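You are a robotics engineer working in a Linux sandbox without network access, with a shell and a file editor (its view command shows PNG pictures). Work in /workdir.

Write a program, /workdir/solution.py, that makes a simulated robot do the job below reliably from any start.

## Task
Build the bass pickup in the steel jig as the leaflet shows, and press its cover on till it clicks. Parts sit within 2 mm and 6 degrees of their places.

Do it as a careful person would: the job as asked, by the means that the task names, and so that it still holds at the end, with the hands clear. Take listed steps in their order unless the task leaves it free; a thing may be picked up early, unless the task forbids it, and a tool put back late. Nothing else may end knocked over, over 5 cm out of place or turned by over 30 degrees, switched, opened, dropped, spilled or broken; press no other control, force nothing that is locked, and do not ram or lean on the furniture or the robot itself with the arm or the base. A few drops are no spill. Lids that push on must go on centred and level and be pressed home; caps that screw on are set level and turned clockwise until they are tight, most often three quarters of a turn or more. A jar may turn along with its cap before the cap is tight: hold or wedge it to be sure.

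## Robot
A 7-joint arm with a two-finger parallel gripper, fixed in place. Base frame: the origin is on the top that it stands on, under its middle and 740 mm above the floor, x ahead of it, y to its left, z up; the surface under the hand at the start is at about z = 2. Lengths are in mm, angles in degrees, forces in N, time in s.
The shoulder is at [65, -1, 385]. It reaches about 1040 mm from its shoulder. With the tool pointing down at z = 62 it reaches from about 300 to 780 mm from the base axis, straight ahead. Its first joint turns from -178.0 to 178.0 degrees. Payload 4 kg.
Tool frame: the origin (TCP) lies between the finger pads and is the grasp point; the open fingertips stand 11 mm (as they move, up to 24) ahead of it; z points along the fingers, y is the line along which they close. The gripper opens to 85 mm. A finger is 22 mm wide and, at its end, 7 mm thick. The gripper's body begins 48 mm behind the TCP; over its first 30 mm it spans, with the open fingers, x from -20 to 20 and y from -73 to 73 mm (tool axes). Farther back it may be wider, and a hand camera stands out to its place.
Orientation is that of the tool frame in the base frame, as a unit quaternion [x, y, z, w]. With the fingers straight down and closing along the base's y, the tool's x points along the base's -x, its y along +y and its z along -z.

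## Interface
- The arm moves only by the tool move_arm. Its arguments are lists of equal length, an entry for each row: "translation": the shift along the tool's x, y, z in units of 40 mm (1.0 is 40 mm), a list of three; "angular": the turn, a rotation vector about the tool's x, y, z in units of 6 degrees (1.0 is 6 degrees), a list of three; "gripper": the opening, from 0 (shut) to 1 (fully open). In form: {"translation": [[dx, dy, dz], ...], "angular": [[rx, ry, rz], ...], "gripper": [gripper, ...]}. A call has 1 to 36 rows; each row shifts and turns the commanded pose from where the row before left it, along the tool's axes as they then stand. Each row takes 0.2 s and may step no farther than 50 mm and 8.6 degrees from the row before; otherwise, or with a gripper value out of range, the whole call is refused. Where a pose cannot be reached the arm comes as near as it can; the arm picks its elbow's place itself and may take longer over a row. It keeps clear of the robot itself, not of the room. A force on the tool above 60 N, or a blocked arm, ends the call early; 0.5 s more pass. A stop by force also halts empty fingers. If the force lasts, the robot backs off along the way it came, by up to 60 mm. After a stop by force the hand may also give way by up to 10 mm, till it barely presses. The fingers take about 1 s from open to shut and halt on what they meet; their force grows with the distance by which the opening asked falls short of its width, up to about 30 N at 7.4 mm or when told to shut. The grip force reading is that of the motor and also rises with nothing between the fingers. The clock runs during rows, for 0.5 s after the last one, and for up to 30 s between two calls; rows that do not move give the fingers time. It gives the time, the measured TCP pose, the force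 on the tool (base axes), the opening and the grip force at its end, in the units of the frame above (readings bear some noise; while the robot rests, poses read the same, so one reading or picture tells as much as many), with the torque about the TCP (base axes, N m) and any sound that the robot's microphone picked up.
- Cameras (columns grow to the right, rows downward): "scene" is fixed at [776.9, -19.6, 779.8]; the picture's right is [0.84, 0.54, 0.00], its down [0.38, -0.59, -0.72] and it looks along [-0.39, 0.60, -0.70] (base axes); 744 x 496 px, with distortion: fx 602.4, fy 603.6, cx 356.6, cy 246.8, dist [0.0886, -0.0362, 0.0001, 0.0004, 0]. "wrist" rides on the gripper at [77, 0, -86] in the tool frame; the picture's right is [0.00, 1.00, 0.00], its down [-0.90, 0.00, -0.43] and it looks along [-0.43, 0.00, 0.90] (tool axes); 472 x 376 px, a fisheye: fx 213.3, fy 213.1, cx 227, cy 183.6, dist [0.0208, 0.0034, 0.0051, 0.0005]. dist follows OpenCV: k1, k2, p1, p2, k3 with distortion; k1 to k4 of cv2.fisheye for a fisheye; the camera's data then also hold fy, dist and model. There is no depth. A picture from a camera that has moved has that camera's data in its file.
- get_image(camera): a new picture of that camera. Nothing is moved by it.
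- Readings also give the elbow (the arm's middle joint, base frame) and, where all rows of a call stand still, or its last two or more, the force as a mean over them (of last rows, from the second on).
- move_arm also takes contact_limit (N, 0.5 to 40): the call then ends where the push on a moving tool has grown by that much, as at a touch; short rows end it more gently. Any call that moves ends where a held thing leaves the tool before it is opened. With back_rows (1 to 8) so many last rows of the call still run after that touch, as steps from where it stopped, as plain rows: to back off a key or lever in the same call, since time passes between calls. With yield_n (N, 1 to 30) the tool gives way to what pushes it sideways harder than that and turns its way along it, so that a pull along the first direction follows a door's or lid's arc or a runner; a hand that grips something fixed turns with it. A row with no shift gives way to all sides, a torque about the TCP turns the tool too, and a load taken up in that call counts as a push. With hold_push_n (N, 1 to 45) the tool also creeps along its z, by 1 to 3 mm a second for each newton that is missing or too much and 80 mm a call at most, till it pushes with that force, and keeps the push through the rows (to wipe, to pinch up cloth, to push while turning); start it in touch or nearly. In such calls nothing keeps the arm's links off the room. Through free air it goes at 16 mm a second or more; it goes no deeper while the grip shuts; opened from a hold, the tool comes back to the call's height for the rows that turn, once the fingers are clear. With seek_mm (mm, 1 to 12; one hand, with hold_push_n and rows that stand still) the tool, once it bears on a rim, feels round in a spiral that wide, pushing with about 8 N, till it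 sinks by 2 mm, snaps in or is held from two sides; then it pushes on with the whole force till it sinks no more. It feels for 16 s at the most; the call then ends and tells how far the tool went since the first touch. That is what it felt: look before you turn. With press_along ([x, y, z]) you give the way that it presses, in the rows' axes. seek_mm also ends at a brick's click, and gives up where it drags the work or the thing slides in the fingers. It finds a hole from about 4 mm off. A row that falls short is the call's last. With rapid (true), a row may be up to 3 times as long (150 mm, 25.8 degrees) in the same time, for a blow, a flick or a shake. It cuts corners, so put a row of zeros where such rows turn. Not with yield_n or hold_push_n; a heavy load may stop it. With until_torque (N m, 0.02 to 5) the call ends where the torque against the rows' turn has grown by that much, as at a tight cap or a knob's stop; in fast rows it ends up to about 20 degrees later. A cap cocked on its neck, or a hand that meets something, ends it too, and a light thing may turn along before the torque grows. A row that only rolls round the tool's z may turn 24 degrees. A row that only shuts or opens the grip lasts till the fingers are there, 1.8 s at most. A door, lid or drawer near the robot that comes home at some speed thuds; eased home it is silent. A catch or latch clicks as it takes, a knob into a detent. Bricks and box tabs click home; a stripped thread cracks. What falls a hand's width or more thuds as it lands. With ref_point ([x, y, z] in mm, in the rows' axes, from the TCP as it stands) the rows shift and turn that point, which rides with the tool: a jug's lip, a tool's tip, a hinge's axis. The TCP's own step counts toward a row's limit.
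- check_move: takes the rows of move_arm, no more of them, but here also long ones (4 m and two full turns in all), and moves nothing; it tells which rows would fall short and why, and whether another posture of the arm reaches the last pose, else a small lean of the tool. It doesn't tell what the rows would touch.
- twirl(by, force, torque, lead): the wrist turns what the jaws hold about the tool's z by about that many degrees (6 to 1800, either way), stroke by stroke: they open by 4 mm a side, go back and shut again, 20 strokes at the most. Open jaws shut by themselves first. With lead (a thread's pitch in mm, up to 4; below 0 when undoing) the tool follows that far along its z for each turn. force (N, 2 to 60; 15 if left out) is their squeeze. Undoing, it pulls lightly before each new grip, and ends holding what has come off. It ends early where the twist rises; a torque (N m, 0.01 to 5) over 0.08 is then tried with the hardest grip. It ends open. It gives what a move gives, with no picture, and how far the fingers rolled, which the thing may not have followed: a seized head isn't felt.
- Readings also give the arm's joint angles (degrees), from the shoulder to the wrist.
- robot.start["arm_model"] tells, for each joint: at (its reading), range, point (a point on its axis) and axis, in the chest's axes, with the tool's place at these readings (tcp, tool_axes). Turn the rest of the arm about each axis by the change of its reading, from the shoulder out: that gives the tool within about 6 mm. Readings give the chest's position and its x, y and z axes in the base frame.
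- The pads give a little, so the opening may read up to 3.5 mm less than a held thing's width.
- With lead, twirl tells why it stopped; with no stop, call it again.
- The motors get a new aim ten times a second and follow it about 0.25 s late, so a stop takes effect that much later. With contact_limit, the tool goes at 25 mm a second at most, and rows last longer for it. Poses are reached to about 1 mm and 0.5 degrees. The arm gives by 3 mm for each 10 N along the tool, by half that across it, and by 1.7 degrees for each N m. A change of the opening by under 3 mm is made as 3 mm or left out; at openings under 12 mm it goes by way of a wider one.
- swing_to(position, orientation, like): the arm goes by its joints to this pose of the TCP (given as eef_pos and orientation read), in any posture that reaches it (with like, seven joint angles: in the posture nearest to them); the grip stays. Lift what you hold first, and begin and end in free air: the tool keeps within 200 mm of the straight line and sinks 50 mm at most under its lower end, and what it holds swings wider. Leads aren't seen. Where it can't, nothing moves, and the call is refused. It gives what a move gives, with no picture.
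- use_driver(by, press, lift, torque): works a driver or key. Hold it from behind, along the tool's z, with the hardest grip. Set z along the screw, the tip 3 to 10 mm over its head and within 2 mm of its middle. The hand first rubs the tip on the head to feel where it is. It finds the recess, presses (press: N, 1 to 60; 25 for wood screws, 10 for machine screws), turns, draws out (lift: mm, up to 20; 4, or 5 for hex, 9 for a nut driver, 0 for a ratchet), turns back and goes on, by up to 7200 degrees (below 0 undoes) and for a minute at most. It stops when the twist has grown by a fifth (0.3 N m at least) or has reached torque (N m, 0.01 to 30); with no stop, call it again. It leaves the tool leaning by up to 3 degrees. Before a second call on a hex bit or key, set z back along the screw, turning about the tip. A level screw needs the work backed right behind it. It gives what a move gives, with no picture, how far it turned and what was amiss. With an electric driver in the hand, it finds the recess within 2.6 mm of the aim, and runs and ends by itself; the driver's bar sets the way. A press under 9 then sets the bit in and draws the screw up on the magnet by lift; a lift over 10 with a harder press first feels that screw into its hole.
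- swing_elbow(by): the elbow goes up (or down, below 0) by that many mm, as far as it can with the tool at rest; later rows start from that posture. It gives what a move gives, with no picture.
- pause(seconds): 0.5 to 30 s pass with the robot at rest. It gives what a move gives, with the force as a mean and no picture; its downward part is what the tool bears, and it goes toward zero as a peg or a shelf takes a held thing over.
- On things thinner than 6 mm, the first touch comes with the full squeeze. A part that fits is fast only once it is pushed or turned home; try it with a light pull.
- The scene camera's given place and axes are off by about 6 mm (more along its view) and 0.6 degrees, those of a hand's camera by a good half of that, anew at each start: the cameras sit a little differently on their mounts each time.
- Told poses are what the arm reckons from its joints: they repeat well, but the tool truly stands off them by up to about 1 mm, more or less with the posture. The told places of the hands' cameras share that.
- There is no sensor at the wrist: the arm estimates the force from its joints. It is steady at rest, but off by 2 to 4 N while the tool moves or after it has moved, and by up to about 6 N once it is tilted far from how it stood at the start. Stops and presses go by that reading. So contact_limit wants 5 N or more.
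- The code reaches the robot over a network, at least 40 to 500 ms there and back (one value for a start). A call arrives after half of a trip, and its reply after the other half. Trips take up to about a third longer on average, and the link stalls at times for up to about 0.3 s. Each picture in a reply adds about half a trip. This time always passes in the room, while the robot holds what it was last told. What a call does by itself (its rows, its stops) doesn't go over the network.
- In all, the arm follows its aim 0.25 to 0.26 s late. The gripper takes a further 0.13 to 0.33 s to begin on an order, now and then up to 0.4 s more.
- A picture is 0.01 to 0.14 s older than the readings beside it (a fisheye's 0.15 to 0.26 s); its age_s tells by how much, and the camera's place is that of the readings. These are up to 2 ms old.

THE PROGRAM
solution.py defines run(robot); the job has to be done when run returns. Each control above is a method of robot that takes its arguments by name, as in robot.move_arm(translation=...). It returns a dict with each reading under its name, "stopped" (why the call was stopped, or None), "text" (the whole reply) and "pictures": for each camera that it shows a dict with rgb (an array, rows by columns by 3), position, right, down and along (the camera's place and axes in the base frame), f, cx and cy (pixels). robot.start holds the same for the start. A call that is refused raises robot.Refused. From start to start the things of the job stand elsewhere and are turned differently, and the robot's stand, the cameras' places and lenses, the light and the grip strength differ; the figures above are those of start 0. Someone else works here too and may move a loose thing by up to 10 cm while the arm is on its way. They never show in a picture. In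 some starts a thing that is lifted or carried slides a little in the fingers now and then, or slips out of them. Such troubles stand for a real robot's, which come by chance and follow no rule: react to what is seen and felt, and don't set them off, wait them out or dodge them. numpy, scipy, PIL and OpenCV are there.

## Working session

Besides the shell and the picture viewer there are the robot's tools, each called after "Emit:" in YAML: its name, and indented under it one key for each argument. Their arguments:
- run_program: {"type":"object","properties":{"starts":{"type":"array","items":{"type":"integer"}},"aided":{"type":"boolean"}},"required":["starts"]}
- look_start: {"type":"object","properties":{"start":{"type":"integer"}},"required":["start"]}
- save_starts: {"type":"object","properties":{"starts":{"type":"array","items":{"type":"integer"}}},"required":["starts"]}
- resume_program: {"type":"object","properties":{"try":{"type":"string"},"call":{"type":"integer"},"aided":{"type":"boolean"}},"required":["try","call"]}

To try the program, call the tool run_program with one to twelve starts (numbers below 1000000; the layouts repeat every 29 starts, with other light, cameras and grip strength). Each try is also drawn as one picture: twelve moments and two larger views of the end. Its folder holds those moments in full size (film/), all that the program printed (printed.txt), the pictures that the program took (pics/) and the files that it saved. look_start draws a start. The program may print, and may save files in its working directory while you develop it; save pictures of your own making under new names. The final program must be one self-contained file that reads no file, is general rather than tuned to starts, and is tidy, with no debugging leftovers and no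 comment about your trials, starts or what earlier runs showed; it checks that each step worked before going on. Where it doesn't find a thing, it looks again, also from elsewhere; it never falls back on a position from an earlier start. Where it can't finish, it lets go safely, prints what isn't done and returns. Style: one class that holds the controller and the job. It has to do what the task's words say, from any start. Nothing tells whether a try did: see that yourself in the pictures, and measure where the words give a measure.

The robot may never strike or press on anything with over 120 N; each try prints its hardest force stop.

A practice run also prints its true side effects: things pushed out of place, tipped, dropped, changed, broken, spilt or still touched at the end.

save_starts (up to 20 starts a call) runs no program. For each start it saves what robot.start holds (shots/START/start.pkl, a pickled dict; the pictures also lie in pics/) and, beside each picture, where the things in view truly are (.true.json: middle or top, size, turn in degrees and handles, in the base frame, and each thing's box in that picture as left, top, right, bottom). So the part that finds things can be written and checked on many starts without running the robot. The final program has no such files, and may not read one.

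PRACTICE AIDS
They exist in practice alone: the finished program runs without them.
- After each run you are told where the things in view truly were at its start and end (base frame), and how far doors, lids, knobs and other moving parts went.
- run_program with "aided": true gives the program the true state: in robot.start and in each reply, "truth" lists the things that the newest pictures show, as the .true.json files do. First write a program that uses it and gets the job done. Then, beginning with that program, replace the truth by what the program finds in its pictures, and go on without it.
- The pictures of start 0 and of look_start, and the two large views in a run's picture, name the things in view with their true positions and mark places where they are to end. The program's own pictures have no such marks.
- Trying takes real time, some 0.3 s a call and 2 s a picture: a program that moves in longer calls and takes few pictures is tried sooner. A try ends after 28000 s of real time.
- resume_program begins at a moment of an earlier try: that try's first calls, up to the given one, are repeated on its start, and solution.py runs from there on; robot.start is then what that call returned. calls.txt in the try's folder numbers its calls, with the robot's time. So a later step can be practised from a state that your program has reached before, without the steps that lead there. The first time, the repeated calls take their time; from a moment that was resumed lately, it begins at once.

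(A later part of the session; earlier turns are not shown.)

```bash
cd /workdir; wc -l src/*.py; cat src/a_head.py src/b_shapes.py
```

```text
   89 src/a_head.py
  136 src/b_shapes.py
   86 src/c_vision.py
   93 src/d_fit.py
  213 src/e_find.py
  169 src/f_plan.py
  416 src/j_job.py
  237 src/k_job.py
 1439 total
"""Builds the bass pickup in its jig: magnet, base plate, two coils, eight pole pieces, cover.

Lengths are in mm and angles in degrees. Poses are 4x4 matrices. A part's frame lies in the middle
of its body, x along its length and z through its faces (along the axis of a pole piece).
"""
import contextlib
import itertools
from types import SimpleNamespace

import cv2
import numpy as np
from scipy.spatial.transform import Rotation

UP = np.array([0.0, 0.0, 1.0])
BOARD_MIDDLE_Z = 6.0


# ---------------------------------------------------------------- poses

def frame(axes=np.eye(3), place=(0, 0, 0)):
    """A pose, or a stack of poses, from its axes and its place."""
    pose = np.tile(np.eye(4), (*np.broadcast_shapes(np.shape(axes)[:-2], np.shape(place)[:-1]), 1, 1))
    pose[..., :3, :3], pose[..., :3, 3] = axes, place
    return pose


def shift(x=0.0, y=0.0, z=0.0):
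    return frame(place=(x, y, z))


def turn(axis, degrees):
    return frame(Rotation.from_rotvec(np.multiply.outer(degrees, np.eye(3)["xyz".index(axis)]), degrees=True).as_matrix())


def twist(step):
    """The pose of a small step: three shifts, then a rotation vector in degrees."""
    return frame(Rotation.from_rotvec(step[3:], degrees=True).as_matrix(), step[:3])


def untwist(pose):
    return np.r_[pose[:3, 3], Rotation.from_matrix(pose[:3, :3]).as_rotvec(degrees=True)]


def inverse(pose):
    return np.linalg.inv(pose)


def carry(pose, points):
    """Points taken through a pose, or through each of a stack of poses."""
    return np.asarray(points, float) @ np.swapaxes(pose[..., :3, :3], -1, -2) + (
        pose[..., None, :3, 3] if pose.ndim > 2 else pose[:3, 3])


def moved(pose, offset):
    return frame(place=offset) @ pose


def unit(vectors):
    return vectors / np.maximum(np.linalg.norm(vectors, axis=-1, keepdims=True), 1e-9)


def tilt(pose):
    """The angle between a pose's z and the vertical, whichever way up it is."""
    return np.degrees(np.arccos(min(abs(pose[2, 2]), 1.0)))


def apart(poses, other):
    """How far poses are from another one, with a degree of turn counting like a millimetre."""
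    cosine = (np.sum(poses[..., :3, :3] * other[:3, :3], axis=(-1, -2)) - 1) / 2
    return np.hypot(np.linalg.norm((poses - other)[..., :3, 3], axis=-1), np.degrees(np.arccos(np.clip(cosine, -1, 1))))


def heading(vector):
    return np.degrees(np.arctan2(vector[..., 1], vector[..., 0]))


def wrap(angle):
    return (angle + 180) % 360 - 180


def hand_down(bearing):
    """The tool pointing down, with its camera on the side of that bearing."""
    return turn("z", bearing) @ turn("x", 180)


def grid(*axes):
    return np.stack(np.meshgrid(*axes, indexing="ij"), axis=-1).reshape(-1, len(axes)).astype(float)


# ---------------------------------------------------------------- the parts and the hand

def polygon(corners, spacing=2.0):
    """Points with their outward normals along a counter-clockwise polygon."""
    corners, rows = np.array(corners, float), []
    for a, b in zip(corners, np.roll(corners, -1, axis=0)):
        length, way = np.linalg.norm(b - a), unit(b - a)
        rows += [[*(a + s * way), way[1], -way[0]]
                 for s in np.linspace(1.2, length - 1.2, max(2, int(length / spacing)))]
    return np.array(rows)


def rectangle(x0, x1, half_y, spacing=2.0):
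    return polygon([(x1, -half_y), (x1, half_y), (x0, half_y), (x0, -half_y)], spacing)


def rounded(half_x, half_y, radius):
    rows = []
    for angle in np.radians(np.arange(7.5, 360, 15)):
        normal = np.array([np.cos(angle), np.sin(angle)])
        rows.append([*(np.sign(normal) * [half_x - radius, half_y - radius] + radius * normal), *normal])
    for side in (1, -1):
        rows += [[x, side * half_y, 0, side] for x in np.arange(1 - half_x + radius, half_x - radius, 2.0)]
        rows += [[side * half_x, y, side, 0] for y in np.arange(1 - half_y + radius, half_y - radius, 2.0)]
    return np.array(rows)


def bore(x, y, radius):
    rows = rounded(radius, radius, radius)[::1 if radius > 4 else 2]
    return rows * [1, 1, -1, -1] + [x, y, 0, 0]


def wall(outline, top, bottom, bevel=0.0, hole=False, weight=1.0):
    """Rows of x, y, normal x, normal y, top, bottom, mirroring bevel, whether it is a hole, weight."""
    return np.c_[outline, np.tile([top, bottom, bevel, hole, weight], (len(outline), 1))]


def shape(size, walls, blocks=(), **facts):
    """A kind of part: its body's size, its edges, and the boxes (low corner, high corner) that fill it."""
    half = np.array(size) / 2
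    return SimpleNamespace(half=half, walls=np.vstack(walls), blocks=np.array(blocks or [(-half, half)], float), **facts)


BORE_X, ROW_Y, PEG_X, PIN_X = (-28.5, -9.5, 9.5, 28.5), 10.8, 19.0, 54.0
BORES = list(itertools.product(BORE_X, (-ROW_Y, ROW_Y)))
PLATE_CORNER = [(61, 7), (50, 11), (47, 23), (44, 26)]
PLATE_SIDE = PLATE_CORNER + [(-x, y) for x, y in PLATE_CORNER[::-1]]

SHAPES = {
    "board": shape((470, 235, 8), [wall(rectangle(-234.6, 234.6, 117.1, 6), 4, -4)]),
    "jig": shape(
        (150, 80, 12),
        [wall(rectangle(-75, 75, 40), 6, -6, bevel=1.3)]
        + [wall(rectangle(*xs, 15), 12, 6, bevel=1.0, weight=0.5) for xs in ((38.6, 63.4), (-63.4, -38.6))],
        [((-75, -40, -6), (75, 40, 6)), ((38.6, -15, 6), (63.4, 15, 12)), ((-63.4, -15, 6), (-38.6, 15, 12))]
        + [((x - 2, -2, 12), (x + 2, 2, 20)) for x in (-PIN_X, PIN_X)]
        + [((x - 2, y - 2, 6), (x + 2, y + 2, 12)) for x in (-30, 30) for y in (-18.6, 18.6)]),
    "magnet": shape((76, 32, 6), [wall(rectangle(-38, 38, 16), 3, -3)]),
    "plate": shape(
        (122, 52, 2.5),
        [wall(polygon(PLATE_SIDE + [(-x, -y) for x, y in PLATE_SIDE]), 1.25, -1.25)]
        + [wall(bore(x, y, 5.5), 1.25, -1.25, hole=True) for x, y in BORES]
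        + [wall(bore(x, 0, 2.6), 1.25, -1.25, hole=True) for x in (-PIN_X, PIN_X)],
        [((-49, -26, -1.25), (49, 26, 1.25)), ((-61, -10, -1.25), (61, 10, 1.25))]
        + [((x - 1.5, y - 1.5, 1.25), (x + 1.5, y + 1.5, 10.5)) for x in (-PEG_X, PEG_X) for y in (-ROW_Y, ROW_Y)]),
    "coil": shape(
        (82.8, 20.8, 13),
        [wall(rounded(41.4, 10.4, 10.4), 6.5, -6.5)]
        + [wall(bore(x, 0, 5.5), 6.5, -6.5, hole=True) for x in BORE_X]
        + [wall(bore(x, 0, 2.2), 6.5, -6.5, hole=True) for x in (-PEG_X, PEG_X)]),
    "lying coil": shape((82.8, 20.8, 13), [wall(rounded(41.2, 10.2, 10.2), 5.3, -5.3)]),
    "pole": shape((9.5, 9.5, 20), [wall(rounded(4.75, 4.75, 4.75), 10, -10, bevel=0.6)]),
    "lying pole": shape((20, 9.5, 9.5), [wall(rectangle(-9.6, 9.6, 3.4, 1.0), 1.7, 1.7)]),
    "cover": shape(
        (89.8, 48.6, 16),
        [wall(rounded(44.9, 24.4, 6.6), 8, -8)] + [wall(bore(x, y, 5.0), 8, 6.5, hole=True) for x, y in BORES]),
}


def contour(kind, eye, focal):
    """The edges of a part that face an eye (in the part's frame): points, tangents and weights."""
    x, y, nx, ny, top, bottom, bevel, hole, weight = SHAPES[kind].walls.T
    side = 1.0 if eye[2] >= 0 else -1.0
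    if side < 0:
        top, bottom = bottom, top
    out, over = (eye[0] - x) * nx + (eye[1] - y) * ny, (eye[2] - top) * side
    distance = np.sqrt((eye[0] - x) ** 2 + (eye[1] - y) ** 2 + over ** 2)
    facing = out / np.maximum(np.hypot(out, over), 1e-6)
    span = focal * np.abs(top - bottom) * facing / distance
    clear = weight * np.where((bevel > 0) & (np.abs(facing) < 0.12), 0.25, 1.0)
    layers = [(bevel, top, clear * ((span <= 0) & (over > 0))),
              (0, (top + bottom) / 2, 0.5 * clear * ((span > 0) & (span < 1.5) & ((over > 0) | (hole == 0)))),
              (0, top - side * bevel, np.where(span < 3, 0.2, 0.5) * clear * ((span >= 1.5) & ((over > 0) | (hole == 0)))),
              (0, bottom, 0.3 * weight * ((span >= 3) & (hole == 0)))]
    points = np.vstack([np.c_[x - inset * nx, y - inset * ny, z] for inset, z, _ in layers])
    tangents = np.tile(np.c_[-ny, nx, 0 * nx], (len(layers), 1))
    weights = np.concatenate([w for _, _, w in layers])
    if kind == "pole" and np.hypot(*eye[:2]) > 15:
        radius = SHAPES[kind].half[0]
        angles = np.arctan2(eye[1], eye[0]) + np.array([1, -1]) * np.arccos(radius / np.hypot(*eye[:2]))
        flanks = np.array([[radius * np.cos(a), radius * np.sin(a), z] for a in angles for z in range(-8, 9, 2)])
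        points, tangents = np.vstack([points, flanks]), np.vstack([tangents, np.tile(UP, (len(flanks), 1))])
        weights = np.r_[weights, np.full(len(flanks), 0.6)]
    return points[weights > 0], tangents[weights > 0], weights[weights > 0]


FULL_OPENING = 85.0
MOUNT = shift(77, 0, -86) @ turn("y", -25.5) @ turn("z", 90)


def fingertip(opening):
    """How far the fingertips stand ahead of the TCP; they swing forward as they close."""
    return 24.1 - 58.5 * (1 - np.sqrt(1 - ((opening / 2 - 5.5) / 58.5) ** 2))


def finger_blocks(opening):
    tip, gap = fingertip(opening), opening / 2
    right = np.array([((-11, gap, tip - 38), (11, gap + 7.5, tip)), ((-8, gap + 2, tip - 45), (8, gap + 14, tip - 5)),
                      ((-20, gap + 1, -100), (20, 75, tip - 33))])
    left = np.sort(right * [1, -1, 1], axis=1)
    return np.vstack([right, left, [((-20, -75, -100), (20, 75, -38))]])


def finger_contour(opening):
    """The edges of the finger pads that the wrist camera sees, in the tool's frame."""
    tip, gap = fingertip(opening), opening / 2
    rows = [[10, gap + y, tip - 1.8, 0, 1, 0] for y in np.arange(2, 6, 0.5)]
    rows += [[7.5, gap + y, tip - 7.0, 0, 1, 0] for y in np.arange(8.5, 11, 0.5)]
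    if opening > 15:
        rows += [[11, gap + 6.6, tip - z, 0, 0, 1] for z in range(5, 34, 2)]
        rows += [[11, gap + 1.4, tip - z, 0, 0, 1] for z in range(8, 34, 3)]
        rows += [[-11, gap + 0.1, tip - z, 0, 0, 1] for z in range(7, 30, 2)]
        rows += [[x, gap + 0.1, tip + 0.4, 1, 0, 0] for x in range(-5, 7, 1)]
    rows = np.array(rows, float)
    rows = np.vstack([rows, rows * [1, -1, 1, 1, 1, 1]])
    return rows[:, :3], rows[:, 3:], np.ones(len(rows))
```

```bash
cd /workdir; cat src/c_vision.py src/d_fit.py
```

```text
# ---------------------------------------------------------------- pictures

def project(lens, points):
    """Pixels of points that are given in a camera's frame."""
    x, y, z = np.moveaxis(points, -1, 0)
    k = lens["dist"]
    if lens["model"] == "fisheye":
        radius = np.hypot(x, y) + 1e-9
        angle = np.arctan2(radius, z)
        square = angle * angle
        scale = angle * (1 + square * (k[0] + square * (k[1] + square * (k[2] + square * k[3])))) / radius
    else:
        depth = np.maximum(z, 1e-3)
        square = np.minimum((x * x + y * y) / depth ** 2, 1.5)
        scale = (1 + square * (k[0] + square * (k[1] + square * k[4]))) / depth
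    return np.stack([lens["cx"] + lens["f"] * scale * x, lens["cy"] + lens["fy"] * scale * y], axis=-1)


def in_picture(lens, pixels, border=5):
    height, width = lens["rgb"].shape[:2]
    inside = np.all((pixels > border) & (pixels < np.array([width, height]) - 1 - border), axis=-1)
    if lens["model"] == "fisheye":
        inside &= np.hypot(pixels[..., 0] - lens["cx"], pixels[..., 1] - lens["cy"]) < 1.1 * lens["f"]
    return inside


def sample(image, pixels, method=cv2.INTER_LINEAR):
    """The image's values at a two-dimensional array of pixels."""
    return cv2.remap(image, pixels.astype(np.float32), None, method, borderMode=cv2.BORDER_REPLICATE)


def hidden(points, eye, pose, blocks, margin):
    """Which points have one of a body's boxes, grown by the margin, between them and the eye."""
    back = inverse(pose)
    start = carry(back, eye)
    ray = carry(back, points) - start
    ray = np.where(np.abs(ray) < 1e-9, 1e-9, ray)
    covered = np.zeros(ray.shape[:-1], bool)
    for low, high in blocks:
        a, b = (low - margin - start) / ray, (high + margin - start) / ray
        enter, leave = np.minimum(a, b).max(axis=-1), np.maximum(a, b).min(axis=-1)
        covered |= (enter < leave) & (enter < 1) & (leave > 0)
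    return covered


def edge_offsets(view, points, tangents, reach):
    """Seeks an edge across each point (camera frame) of a contour, up to `reach` pixels away.

    Gives the offsets in pixels, how a shift of each point changes its offset, and the edges' strength (0 to 1).
    """
    pixels = project(view.lens, points)
    along = unit(project(view.lens, points + 0.1 * tangents) - pixels)
    across = along[:, ::-1] * [1, -1]
    normals = unit(np.cross(points, tangents))
    slope = normals * np.sum((project(view.lens, points + 0.1 * normals) - pixels) * across, axis=1)[:, None] / 0.1
    steps = np.arange(-np.ceil(reach) - 1.5, np.ceil(reach) + 1.6, 0.5)
    line = pixels[:, None] + steps[None, :, None] * across[:, None]
    profile = sum(sample(view.image, line + k * along[:, None], cv2.INTER_CUBIC) for k in (-0.8, 0, 0.8)) / 3
    change = np.linalg.norm(profile[:, 3:] - profile[:, :-3], axis=2)
    places = steps[3:] - 0.75
    peaks = (change[:, 1:-1] >= change[:, 2:]) & (change[:, 1:-1] > change[:, :-2])
    merit = peaks * change[:, 1:-1] * np.exp(-(places[1:-1] / reach) ** 2)
    rows, best = np.arange(len(points)), merit.argmax(axis=1) + 1
    before, peak, after = (change[rows, best + k] for k in (-1, 0, 1))
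    offsets = places[best] + np.clip(0.25 * (before - after) / np.minimum(before - 2 * peak + after, -1e-6), -0.5, 0.5)
    brightness = profile[rows, best + 1].mean(axis=1)
    strength = np.clip((peak - 1.5 - 0.025 * brightness) / (2 + 0.18 * brightness), 0, 1) * peaks[rows, best - 1]
    return offsets, slope, strength


def robust_step(rows, offsets, weights, scale, stiffness, drift):
    """The step that best explains the offsets, with outliers faded out and a spring against the drift so far."""
    step = np.zeros(rows.shape[1])
    for width in (3 * scale, 1.5 * scale, scale, scale):
        trust = weights / (1 + ((offsets - rows @ step) / width) ** 2) ** 1.5
        normal = rows.T @ (rows * trust[:, None]) + np.diag(stiffness)
        step = np.linalg.solve(normal, rows.T @ (trust * offsets) - stiffness * drift)
    return step


def chroma(rgb):
    """Blue against red, and green against both, as logarithms: they hardly change with shade."""
    red, green, blue = np.moveaxis(np.log(rgb + 6.0), -1, 0)
    return np.stack([blue - red, green - (red + blue) / 2], axis=-1)


def make_view(picture, reading):
    """A wrist picture with the tool's pose and the opening at which it was taken."""
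    axes = Rotation.from_matrix(np.array([picture["right"], picture["down"], picture["along"]]).T).as_matrix()
    light = 85 * (picture["rgb"].astype(np.float32) / 130) ** 1.5
    return SimpleNamespace(lens=picture, image=light, opening=reading["grip_width"], mount=MOUNT, held=[], margin=2.0,
                           tool=frame(axes @ MOUNT[:3, :3].T, reading["eef_pos"]))


def edge_terms(view, to_camera, points, tangents, weights, reach):
    """For a contour in a body's frame: how the body's steps change the edge offsets, the offsets, the weights."""
    offsets, slope, strength = edge_offsets(view, carry(to_camera, points), tangents @ to_camera[:3, :3].T, reach)
    slope = slope @ to_camera[:3, :3]
    return np.c_[slope, np.radians(np.cross(points, slope))], offsets, weights * strength


def calibrate(views):
    """Where the wrist camera truly sits on the hand, by the edges of the fingers in its pictures."""
    outlines, stiffness = [finger_contour(view.opening) for view in views], 0.3 / np.array([3, 3, 8, 0.3, 0.3, 0.3]) ** 2

    def refine(mount, reaches):
        for reach in reaches:
            terms = [edge_terms(view, inverse(mount), *outline, reach) for view, outline in zip(views, outlines)]
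            rows, offsets, weights = (np.concatenate(term) for term in zip(*terms))
            turning = rows[:, 3:] - np.radians(np.cross(mount[:3, 3], rows[:, :3]))
            rows = -np.c_[rows[:, :3] @ mount[:3, :3], turning @ mount[:3, :3]]
            step = robust_step(rows, offsets, weights, reach / 3, stiffness, untwist(inverse(MOUNT) @ mount))
            mount = mount @ twist(step)
        return np.sum(weights * np.exp(-((offsets - rows @ step) / 0.6) ** 2)), mount

    tries = [refine(MOUNT @ shift(*offset), (4, 2.5, 1.5)) for offset in grid(range(-6, 7, 3), range(-6, 7, 3), range(-12, 13, 6))]
    return refine(max(tries, key=lambda found: found[0])[1], (1.5, 1.5))[1]


FAR = (5, 3, 2, 1.5, 1.5)   # how many pixels away edges are sought, round by round, from a rough pose


def in_sight(view, points, blockers=()):
    """Which points (base frame) lie in the view with neither the hand nor a blocker (pose, boxes) before them."""
    camera = view.tool @ view.mount
    seen = in_picture(view.lens, project(view.lens, carry(inverse(camera), points)))
    seen[seen] = ~hidden(points[seen], camera[:3, 3], view.tool, finger_blocks(view.opening), view.margin)
    for pose, blocks in blockers:
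        seen[seen] = ~hidden(points[seen], camera[:3, 3], pose, blocks, 1.0)
    return seen


def body_terms(members, pose, view, reach, blockers):
    """The edge terms in one view of a rigid group of parts (kind, pose in the group), and its contour's weights."""
    to_camera = inverse(view.tool @ view.mount) @ pose
    pieces = []
    for index, (kind, seat) in enumerate(members):
        points, tangents, weights = contour(kind, inverse(to_camera @ seat)[:3, 3], view.lens["f"])
        above = [(pose @ other_seat, SHAPES[other].blocks) for other, other_seat in members[index + 1:]]
        seen = in_sight(view, carry(pose @ seat, points), [*blockers, *above])
        pieces.append((carry(seat, points[seen]), tangents[seen] @ seat[:3, :3].T, weights[seen]))
    points, tangents, weights = (np.concatenate(piece) for piece in zip(*pieces))
    return (*edge_terms(view, to_camera, points, tangents, weights, reach), weights) if len(points) > 5 else None


def fit(members, pose, views, spread, reaches=(4, 2.5, 1.5, 1.5), blockers=()):
    """Moves a group of parts till its edges lie on those in the views; `spread` tells how unsure its six freedoms are.

    Gives the pose and the share of its visible edges that the pictures bear out.
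    """
    first, score = pose, 0.0
    for reach in reaches:
        terms = [term for view in views if (term := body_terms(members, pose, view, reach, blockers))]
        if not terms:
            return first, 0.0
        rows, offsets, weights, expected = (np.concatenate(term) for term in zip(*terms))
        step = robust_step(rows, offsets, weights, reach / 3, 0.5 / np.square(spread), untwist(inverse(first) @ pose))
        pose = pose @ twist(step)
        score = np.sum(weights * np.exp(-((offsets - rows @ step) / 0.8) ** 2)) / (np.sum(expected) + 3)
    return pose, score


def locate(members, first, views, spread, scatter, good, blockers=()):
    """Improves a fit (pose, score) that is not good from poses scattered about it; far ones have to be clearly better."""
    def worth(found):
        return found[1] - 0.01 * np.sum((untwist(inverse(first[0]) @ found[0]) / scatter) ** 2)

    best, chance = first, np.random.default_rng(0)
    for share in (1, 1, 0.5):
        if best[1] < good:
            starts = [best[0] @ twist(step) for step in chance.normal(size=(30, 6)) * scatter * share]
            rough, _ = max((fit(members, start, views, scatter, (5, 3, 2), blockers) for start in starts), key=worth)
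            other = fit(members, rough, views, spread, (2, 1.5, 1.5), blockers)
            best = other if worth(other) > worth(best) + 0.02 else best
    return best


def alone(kind):
    return [(kind, np.eye(4))]
```

```bash
cd /workdir; cat src/e_find.py
```

```text
# ---------------------------------------------------------------- finding things

def ramp(values, low, high):
    return np.clip((values - low) / (high - low), 0, 1).astype(np.float32)


def chart(origin, half_x, half_y, cell):
    """A level raster about a pose; its arrays run along x first, then along y."""
    xs, ys = np.arange(-half_x, half_x + 1, cell), np.arange(-half_y, half_y + 1, cell)
    corner = origin @ shift(xs[0], ys[0])
    points = carry(origin, grid(xs, ys, [0])).reshape(len(xs), len(ys), 3) * [1, 1, 0]
    return SimpleNamespace(corner=corner, cell=cell, points=points)


def cells(area, points):
    index = np.rint(carry(inverse(area.corner), points)[..., :2] / area.cell).astype(int)
    return tuple(np.clip(index[..., axis], 0, area.points.shape[axis] - 1) for axis in (0, 1))


def best_places(area, evidence, half, count, step=6):
    """The poses of the rectangles that are fullest of the evidence and clearest of it around, with their scores."""
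    gap, rim = 1.5 * area.cell, 5 * area.cell
    span = np.arange(-(reach := int((np.hypot(*half[:2]) + rim) / area.cell) + 1), reach + 1) * area.cell
    offsets = grid(span, span, [0]).reshape(len(span), len(span), 3)
    best, angles = np.full(evidence.shape, -1.0), np.zeros(evidence.shape)
    for angle in range(0, 180, step):
        beyond = (np.abs(carry(turn("z", -angle), offsets))[..., :2] - half[:2]).max(axis=-1)
        inside, around = beyond < 0, (beyond > gap) & (beyond < rim)
        score = cv2.filter2D(evidence, -1, (inside / inside.sum() - around / around.sum()).astype(np.float32))
        angles[score > best], best = angle, np.maximum(best, score)
    places = []
    for _ in range(count):
        i, j = np.unravel_index(best.argmax(), best.shape)
        places.append((area.corner @ shift(i * area.cell, j * area.cell) @ turn("z", angles[i, j]), best[i, j]))
        best[np.linalg.norm(area.points - area.points[i, j], axis=-1) < 1.6 * half[1]] = -1
    return places


def find_board(pictures):
    """The blue board's pose from pictures of any camera, or None if they show too little of it."""
    area = chart(np.eye(4), 1000, 1000, 8)
    blue, shown = np.zeros((2, *area.points.shape[:2]), bool)
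    for picture in pictures:
        camera = frame(np.array([picture["right"], picture["down"], picture["along"]]).T, picture["position"])
        pixels = project(picture, carry(inverse(camera), area.points + BOARD_MIDDLE_Z * UP))
        colour = sample(cv2.GaussianBlur(picture["rgb"].astype(np.float32), (0, 0), 1.5), pixels)
        tint, seen = chroma(colour), in_picture(picture, pixels)
        blue |= seen & (tint[..., 0] > 0.16) & (np.abs(tint[..., 1]) < 0.2) & (colour[..., 2] > 60)
        shown |= seen
    (pose, score), = best_places(area, np.where(shown, blue, 0.3).astype(np.float32), SHAPES["board"].half, 1, step=3)
    if pose[:2, 0] @ pose[:2, 3] < 0:
        pose = pose @ turn("z", 180)
    return pose @ shift(z=BOARD_MIDDLE_Z) if score > 0.4 else None


def measure_board(views, guess):
    """The board's pose in views from above, first by its colour and then by its edges."""
    rough = find_board([view.lens for view in views])
    return fit(alone("board"), guess if rough is None else rough, views, (15, 15, 2, 0.01, 0.01, 3), (12, 8, 5, 3, 2))[0]


def colours(view):
    """How far each pixel is grey, dark, brass, board or mat, and wood; the board in the picture sets the white."""
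    rgb = cv2.GaussianBlur(view.lens["rgb"].astype(np.float32), (0, 0), 0.6)
    tint, light = chroma(rgb), rgb.mean(axis=2)
    board = (tint[..., 0] > 0.16) & (np.abs(tint[..., 1]) < 0.17) & (light > 50)
    if board.sum() > 500:
        tint, light = tint - np.median(tint[board], axis=0) + [0.45, 0.02], light * 125 / np.median(light[board])
    blue, green = tint[..., 0], tint[..., 1]
    warm = ramp(-blue, 0.3, 0.5)
    ground = ramp(blue / 0.45 + green / 0.55, 0.35, 0.75) * (1 - warm)
    grey = 1 - ground - warm
    brass = np.maximum(ramp(green - 0.25 * blue, 0.25, 0.45) * warm, ramp(rgb[..., 1], 225, 245) * 0.7)
    wood = ramp(-blue, 0.25, 0.35) * ramp(blue, -1.0, -0.85) * ramp(-np.abs(green + 0.05), -0.17, -0.1) * ramp(light, 50, 65)
    dark = (1 - ground) * ramp(-light, -125, -95)
    return dict(grey=grey, dark=dark, light=grey * ramp(light, 95, 135), brass=brass, ground=ground, wood=wood,
                copper=ramp(-blue, 0.55, 0.85) * ramp(-green, -0.25, -0.15),
                steel=(1 - ramp(np.hypot(blue, green), 0.18, 0.34)) * ramp(light, 55, 105))


def overhead(views, area, height, names, blockers=()):
    """Colours as the views show them on a level at that height: stacks of maps, not a number where unseen."""
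    points, stacks = area.points + np.multiply.outer(height, UP), {}
    for view in views:
        pixels = project(view.lens, carry(inverse(view.tool @ view.mount), points))
        seen = in_sight(view, points, [*view.held, *blockers])
        for name in names:
            stacks.setdefault(name, []).append(np.where(seen, sample(view.colours[name], pixels), np.nan))
    return {name: np.array(stack) for name, stack in stacks.items()}


def mean_map(stack):
    return (np.nansum(stack, axis=0) / (np.isfinite(stack).sum(axis=0) + 0.05)).astype(np.float32)


def ground_height(board, points):
    """The height of the board's top where it lies, and of the mat under it elsewhere."""
    half = SHAPES["board"].half
    on_board = np.all(np.abs(carry(inverse(board), points)[..., :2]) < half[:2], axis=-1)
    return board[2, 3] + np.where(on_board, half[2], -half[2])


def footprint(area, look, pose, margin):
    """The cells that lie under a part."""
    level = turn("z", -heading(pose[:, 0]))
    half = np.abs(level[:3, :3] @ pose[:3, :3]) @ SHAPES[look].half
    return np.all(np.abs(carry(level, area.points - pose[:3, 3])[..., :2]) < half[:2] + margin, axis=-1)


def telltale(colour, half, height, spread, sure):
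    """How a part is told: by a patch of colour at a height over the floor (None: it varies), by how far
    its six freedoms may stray from a first guess, and by the share of its edges that a close view shows."""
    return SimpleNamespace(colour=colour, half=np.array(half), height=height, spread=np.array(spread), sure=sure)


LOOKS = {
    "jig": telltale("grey", (75, 40), None, (3, 3, 3, 8, 8, 5), 0.4),
    "plate": telltale("brass", (55, 26), None, (6, 6, 6, 12, 12, 8), 0.6),
    "cover": telltale("light", (45, 24), None, (6, 6, 6, 12, 12, 8), 0.6),
    "magnet": telltale("dark", (38, 16), None, (6, 6, 6, 4, 6, 8), 0.6),
    "coil": telltale("dark", (41, 10.4), None, (6, 6, 6, 12, 12, 8), 0.5),
    "lying coil": telltale("copper", (40, 5.3), 20, (4, 0.3, 4, 1, 8, 2), 0.5),
    "pole": telltale("steel", (4.2, 4.2), 20, (3, 3, 0.7, 3, 3, 0.01), 0.35),
    "lying pole": telltale("steel", (10, 3.4), 6.5, (3, 3, 0.5, 0.01, 0.5, 12), 0.35),
}
PLAIN, DOUBTFUL = 0.52, 0.3   # merits above which a find is trusted, and below which it is a last resort


def fit_loose(look, place, area, floor, views):
    """The best fit of a part near a place on the plan, whatever it rests on: its pose and score."""
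    half, spread, flat = SHAPES[look].half, LOOKS[look].spread, moved(place, -place[2, 3] * UP)
    grounds = np.unique(floor[cells(area, carry(flat, grid((-6, 0, 6), (-6, 0, 6), [0])))].round())
    top = floor[cells(area, carry(flat, grid(np.linspace(-1, 1, 9), (-1, 0, 1), [0]) * half))].max()

    def weighed(found):
        pose, score = found
        if "pole" not in look:
            return found
        misfit = np.abs(floor[cells(area, carry(pose, grid((-2, 2), (-2, 2), [0])))] + half[2] - pose[2, 3]).min()
        return pose, score * (1 - 0.7 * ramp(misfit, 2, 5))

    if "pole" in look:
        stances = [shift(z=ground + half[2]) for ground in grounds]
    elif look == "lying coil":
        stances = [shift(z=ground + half[1]) @ turn("x", 90) for ground in grounds]
    else:
        stances = [shift(z=top + half[2] + rise) for rise in (-8, 0, 8)]
        stances += [shift(z=top + half[2] + rise) @ turn(axis, angle) for rise in (-3, 5) for axis in "xy" for angle in (-14, 14)]
        if look == "coil":
            stances += [shift(0, aside, top + 3) @ turn("x", angle) for aside in (-4, 4) for angle in (-40, -25, 25, 40)]
    rough = [fit(alone(look), flat @ stance, views, spread, (3, 2) if "pole" in look else (6, 4, 2.5)) for stance in stances]
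    rough.sort(key=lambda found: -found[1] * ("lying" in look or tilt(found[0]) < 50))
    fine = [weighed(fit(alone(look), pose, views, spread, (2, 1.5, 1.5))) for pose, _ in rough[:3]]
    best = max(fine, key=lambda found: found[1])
    return best if LOOKS[look].height else locate(alone(look), best, views, spread, (14, 5, 5, 12, 12, 10), 0.7)


def pole_colour(look, pose, views, colour):
    """How evenly the views show a colour on the upper face of a pole piece."""
    face = carry(pose, grid((-2, 0, 2), (-2, 0, 2), [10]) if look == "pole" else grid(range(-7, 8, 2), (-1, 1), [1.7]))
    shares = [sample(view.colours[colour], project(view.lens, carry(inverse(view.tool @ view.mount), face))[None]).mean()
              for view in views if in_sight(view, face, view.held).all()]
    return np.mean(shares or [0])


def candidates(kind, count, views, area, floor, taken, guesses=()):
    """Parts of a kind, fitted at the guessed places and where its colour shows on free cells, each with a merit."""
    found = []
    for look, sign in [(look, sign) for look, sign in LOOKS.items() if look.endswith(kind)]:
        maps = overhead(views, area, floor + sign.height if sign.height else floor.max() + 9, (sign.colour, "ground"))
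        evidence = np.where(taken, -0.3, 0.7 * mean_map(maps[sign.colour]) - 0.3 * mean_map(maps["ground"]))
        places = best_places(area, evidence.astype(np.float32), sign.half, count)
        for place, match in places + [(guess, 0.6) for guess in guesses]:
            if match > 0.3:
                pose, score = fit_loose(look, place, area, floor, views)
                match *= pole_colour(look, pose, views, "steel") ** 2 if kind == "pole" else 1
                sunk = floor[cells(area, pose[:3, 3])] + SHAPES[look].half.min() - pose[2, 3]
                if sunk < (20 if kind == "cover" else 7):   # only the hollow cover fits over other things
                    found.append(SimpleNamespace(kind=kind, look=look, pose=pose, score=score, merit=match * score))
    return found


def choose(found, count, least, area, taken, ghosts):
    """The best of the candidates that overlap nothing taken, whose cells are then taken too.

    A candidate counts less for each ghost near it: a place where a part was sought in vain.
    """
    for part in found:
        reach = 1.5 * SHAPES[part.look].half.max()
        part.merit *= 0.7 ** sum(np.linalg.norm(ghost - part.pose[:3, 3]) < reach for ghost in ghosts)
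    chosen = []
    for part in sorted(found, key=lambda part: -part.merit):
        overlap = np.mean([*taken[footprint(area, part.look, part.pose, -2)], 0])
        if len(chosen) < count and part.merit > least and overlap < 0.3:
            taken |= footprint(area, part.look, part.pose, 3)
            chosen.append(part)
    return chosen


def find_parts(views, board, area, wanted, jig, ghosts):
    """The loose parts that the views show beside a known jig: the plain ones first, and no more than are wanted."""
    floor, parts = ground_height(board, area.points), []
    taken = np.zeros(floor.shape, bool) if jig is None else footprint(area, "jig", jig, 3)
    for least, kind in itertools.product((PLAIN, 0.1), ("jig", "plate", "cover", "magnet", "coil", "pole")):
        count = wanted[kind] - sum(part.kind == kind for part in parts)
        found = candidates(kind, 2 * count + 3, views, area, floor, taken) if count else []
        for part in found:
            on_board = inverse(board) @ part.pose
            part.merit *= 1 - 0.65 * ramp(np.max(np.abs(on_board[:3, 3]) - SHAPES["board"].half), 35, 90)
            if part.look == "lying coil" and on_board[:2, 2] @ (on_board[:2, 3] * [1, 4]) < 0:
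                part.pose = part.pose @ turn("x", 180)   # one that toppled off the board turns its top outward
        parts += choose(found, count, least, area, taken, ghosts)
    return parts
```

```bash
cd /workdir; cat src/f_plan.py
```

```text
# ---------------------------------------------------------------- room and paths

def skin(blocks, spacing):
    """Points on the faces of boxes."""
    points = []
    for low, high in np.array(blocks, float):
        lattice = grid(*(np.linspace(a, b, int((b - a) / spacing) + 2) for a, b in zip(low, high)))
        points.append(lattice[np.any((lattice == low) | (lattice == high), axis=1)])
    return np.vstack(points)


SKINS = {look: skin(body.blocks, 1.5) for look, body in SHAPES.items() if look != "board"}
ROUGH_SKINS = {look: skin(body.blocks, 7.0) for look, body in SHAPES.items() if look != "board"}
HAND_BODY = np.vstack(
    [skin([((-20, -73, -78), (20, 73, -48)), ((55, -14, -112), (97, 14, -75)), ((-57, -17, -112), (-30, 17, -78))], 15)]
    + [carry(turn("z", np.arange(0, 360, 24)), [[45 if back < 200 else 62, 0, -back]])[:, 0] for back in range(92, 360, 28)])


def hand_points(*openings):
    """Points on the hand and wrist (tool frame), with the fingers at each of these openings."""
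    fingers = []
    for opening in openings:
        gap, tip = opening / 2, fingertip(opening)
        fingers += [grid(np.linspace(-11, 11, 7), gap + np.array([0, 3.5, 7]), [tip]),
                    grid((-11, 11), (gap, gap + 7), tip - np.arange(4, 37, 5)),
                    grid((-8, 0, 8), [gap + 11], [tip - 6]), grid((-8, 8), [gap + 14.5], tip - np.arange(10, 30, 6))]
        fingers += [grid((-16, 0, 16), [y], [z]) for y, z in np.linspace((gap + 18, tip - 28), (62 + gap / 4, -42), 5)]
    fingers = np.vstack(fingers)
    return np.vstack([fingers, fingers * [1, -1, 1], HAND_BODY])


def clearance(area, heights, poses, points):
    """How high above a height map the lowest of the points stands, for each pose that carries them."""
    placed = carry(poses, points)
    return (placed[..., 2] - heights[cells(area, placed)]).min(axis=-1)


def hull(mask, seed):
    """The convex hull of the patch of a mask that the seed overlaps most."""
    solid = cv2.morphologyEx(mask.astype(np.uint8), cv2.MORPH_OPEN, np.ones((3, 3)))
    _, labels = cv2.connectedComponents(cv2.morphologyEx(solid, cv2.MORPH_CLOSE, np.ones((5, 5))))
    patch = labels == np.bincount(labels[seed & (labels > 0)], minlength=1).argmax()
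    outline = cv2.convexHull(cv2.findNonZero(patch.astype(np.uint8)))
    return cv2.fillConvexPoly(np.zeros(mask.shape, np.uint8), outline, 1) > 0


def suspected_heights(views, board, area, bodies):
    """How high whatever may stand that is neither bare table nor a known body: low on the mat, tall beside it.

    The mat's rim counts as uneven, so that nothing is set down near the table's edge.
    """
    ground = ground_height(board, area.points)
    maps = overhead(views, area, ground + 2, ("ground", "wood"), [(pose, SHAPES[look].blocks) for look, pose in bodies])
    soft, wood = (np.nan_to_num(maps[colour]).max(axis=0) > 0.7 for colour in ("ground", "wood"))
    on_board = ground > board[2, 3]
    mat, table = hull(soft, on_board), hull(soft | wood, on_board)
    inner, middle = (cv2.erode(mat.astype(np.uint8), np.ones((size, size))) > 0 for size in (7, 35))
    known = cv2.dilate(body_heights(area, bodies), np.ones((3, 3))) > 0
    fixtures = inner & ~soft & ~known & np.isfinite(maps["ground"]).any(axis=0)
    clutter = cv2.morphologyEx((table & ~mat & ~soft & ~wood).astype(np.uint8), cv2.MORPH_OPEN, np.ones((9, 9)))
    away = area.cell * cv2.distanceTransform((~mat).astype(np.uint8), cv2.DIST_L2, 3)
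    tall = cv2.dilate(clutter, np.ones((9, 9))) * ~mat * np.clip(1.4 * (away - 60), 110, 280)
    return ground + np.maximum(8 * cv2.dilate(fixtures.astype(np.uint8), np.ones((2, 2))) + 1.5 * ~(middle | on_board), tall)


def body_heights(area, bodies):
    heights = np.full(area.points.shape[:2], -50, np.float32)
    for look, pose in bodies:
        points = carry(pose, SKINS[look])
        np.maximum.at(heights, cells(area, points), points[:, 2])
    return cv2.dilate(heights, cv2.getStructuringElement(cv2.MORPH_CROSS, (3, 3)))


def lean_and_bearing(pose):
    """Splits a tool's orientation into a lean from straight down (a rotation vector) and the camera's bearing."""
    axis = np.cross(-UP, pose[:3, 2])
    lean = unit(axis) * np.degrees(np.arctan2(np.linalg.norm(axis), -pose[2, 2]))
    return lean, heading(Rotation.from_rotvec(-lean, degrees=True).apply(pose[:3, 0]))


def line(start, end, step, angle=7.5, roll=None):
    """Tool poses in even steps to the end. Given the wrist's present roll, it never winds through its stop."""
    (lean0, bearing0), (lean1, bearing1) = lean_and_bearing(start), lean_and_bearing(end)
    swing = wrap(bearing1 - bearing0)
    if roll is not None:
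        out0, out1 = heading(start[:, 3]), heading(end[:, 3])
        swing = wrap(out1 - out0) + wrap(bearing1 - out1) - roll - wrap(bearing0 - out0 - roll)
    turning = np.hypot(swing, np.linalg.norm(lean1 - lean0))
    count = int(max(np.linalg.norm(end[:3, 3] - start[:3, 3]) / step, turning / angle)) + 1
    share = np.arange(1, count + 1)[:, None] / count
    leans = Rotation.from_rotvec(lean0 + share * (lean1 - lean0), degrees=True).as_matrix()
    return frame(leans, start[:3, 3] + share * (end[:3, 3] - start[:3, 3])) @ hand_down(bearing0 + share[:, 0] * swing)


# ---------------------------------------------------------------- grasps

GRIPS = {   # how far down its side the fingertips best take a part, the least that will do, and the room under them
    "magnet": (5.0, 2.5, 1.2), "plate": (6.5, 3.5, 0.8), "coil": (5.5, 3.0, 1.2), "lying coil": (8.0, 5.0, 1.2),
    "pole": (8.0, 4.5, 1.2), "lying pole": (8.5, 6.5, 1.2), "cover": (10.0, 3.0, 1.2),
}


def face_up(pose):
    return pose if pose[2, 2] >= 0 else pose @ turn("x", 180)


def grip_frames(part):
    """The boxes of a part on which the fingers may close along y from above.

    Each has a pose, a half size, a cost, and the angle by which the closing fingers swing the part round.
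    """
    pose, half = face_up(part.pose), SHAPES[part.look].half
    if part.look == "pole":
        return [(pose @ turn("z", angle), half, 0, 0) for angle in range(0, 180, 15)]
    if part.look == "lying coil":
        return [(face_up(part.pose @ turn("x", 90)), half[[0, 2, 1]], 0, 0)]
    frames = [(pose, half, 0, 0)]
    if part.look == "plate":
        pegs, slant = np.array([1.5, np.hypot(PEG_X, ROW_Y) + 1.5, 4.6]), np.degrees(np.arctan2(PEG_X, ROW_Y))
        return frames + [(pose @ shift(z=5.9) @ turn("z", angle), pegs, 20, 0) for angle in (slant, -slant)]
    if part.look != "cover":
        frames.append((pose @ turn("z", 90), half[[1, 0, 2]], 75 if part.look == "coil" else 60, 0))
    for swing in (-36, -27, -18, 18, 27, 36) if part.look != "lying pole" else ():
        span = (half[1] + 11 * abs(np.sin(np.radians(swing)))) / np.cos(np.radians(swing))
        frames.append((pose @ turn("z", swing), np.array([11, span, half[2]]), 30 + 0.7 * abs(swing), swing))
    return frames


def grasp_choices(look, base, half):
    """Tool poses that close on a box along its y, and their costs. A lying pole's sides are taken aslant, to stand it up."""
    deeper, leans, rolls = (0, 5) if look == "coil" else [0], range(-30, 51, 5), (0, -4, 4, -8, 8, -12, 12)
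    alongs = [x for x in (0, -6, 6, -12, 12, -20, 20, -28, 28) if x == 0 or abs(x) < half[0] - 11]
    narrow = half[0] < 5
    aslant = look == "lying pole" and not narrow
    if narrow:
        rolls, alongs = [0], (0, -6, 6)
    elif aslant:
        leans, rolls, alongs = [-45, -40, -35, -30, -15, 0, 15, 30, 45, 50, 55, 60], (0, -8, 8), range(-9, 10)
    side, lean, roll, along, depth = grid((0, 180), leans, rolls, alongs, np.add(deeper, GRIPS[look][0])).T
    contact = np.c_[-7 * np.clip(lean / 25, -1, 1), 0 * lean, np.full(len(lean), fingertip(2 * half[1]))]
    under = (11 - np.abs(contact[:, 0])) * np.abs(np.sin(np.radians(lean)))
    places = base @ frame(place=np.c_[along, 0 * along, half[2] - depth + under])
    hands = turn("z", side) @ turn("x", 180) @ turn("y", lean) @ frame(place=-contact)
    costs = 2 * np.abs(roll) + 0.2 * roll ** 2
    if not aslant:
        costs += np.where(lean < 0, 0.3, 0.15) * np.abs(lean) + 0.004 * lean ** 2 + (2 if narrow else 0.4) * np.abs(along)
    if narrow:
        costs[np.abs(contact[:, 0] - along * np.cos(np.radians(side))) > 7.1] = np.inf
    return places @ turn("x", roll) @ hands, costs


def approach(tools):
    """The steepest way up along which fingers slide off what stands between them."""
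    return unit(UP - tools[..., :3, 1] * tools[..., 2:3, 1])


def bite(tools, base, half):
    """How far down its sides both fingertips reach on a part: at their deepest, and with regard to their width."""
    edges = carry(inverse(base) @ tools, grid(range(-11, 12, 2), (-half[1], half[1]), [fingertip(2 * half[1])]))
    edges = edges.reshape(len(tools), -1, 2, 3)
    depths, beside = np.maximum(half[2] - edges[..., 2], 0), np.abs(edges[..., 0]) < half[0]
    deepest, mean = depths.max(axis=1), np.sum(depths * beside, axis=1) / np.maximum(beside.sum(axis=1), 1)
    return deepest.min(axis=1), np.sqrt(deepest * mean).min(axis=1)


def held_length(holds):
    """How much of a lying pole's axis lies between the pads, for each of its poses in the tool's frame."""
    axis = carry(holds, grid(np.arange(-9.25, 9.5, 0.5), [0], [0]))
    return 0.5 * np.sum((np.abs(axis[..., 0]) < 11) & (axis[..., 2] < fingertip(9.5)), axis=-1)
```

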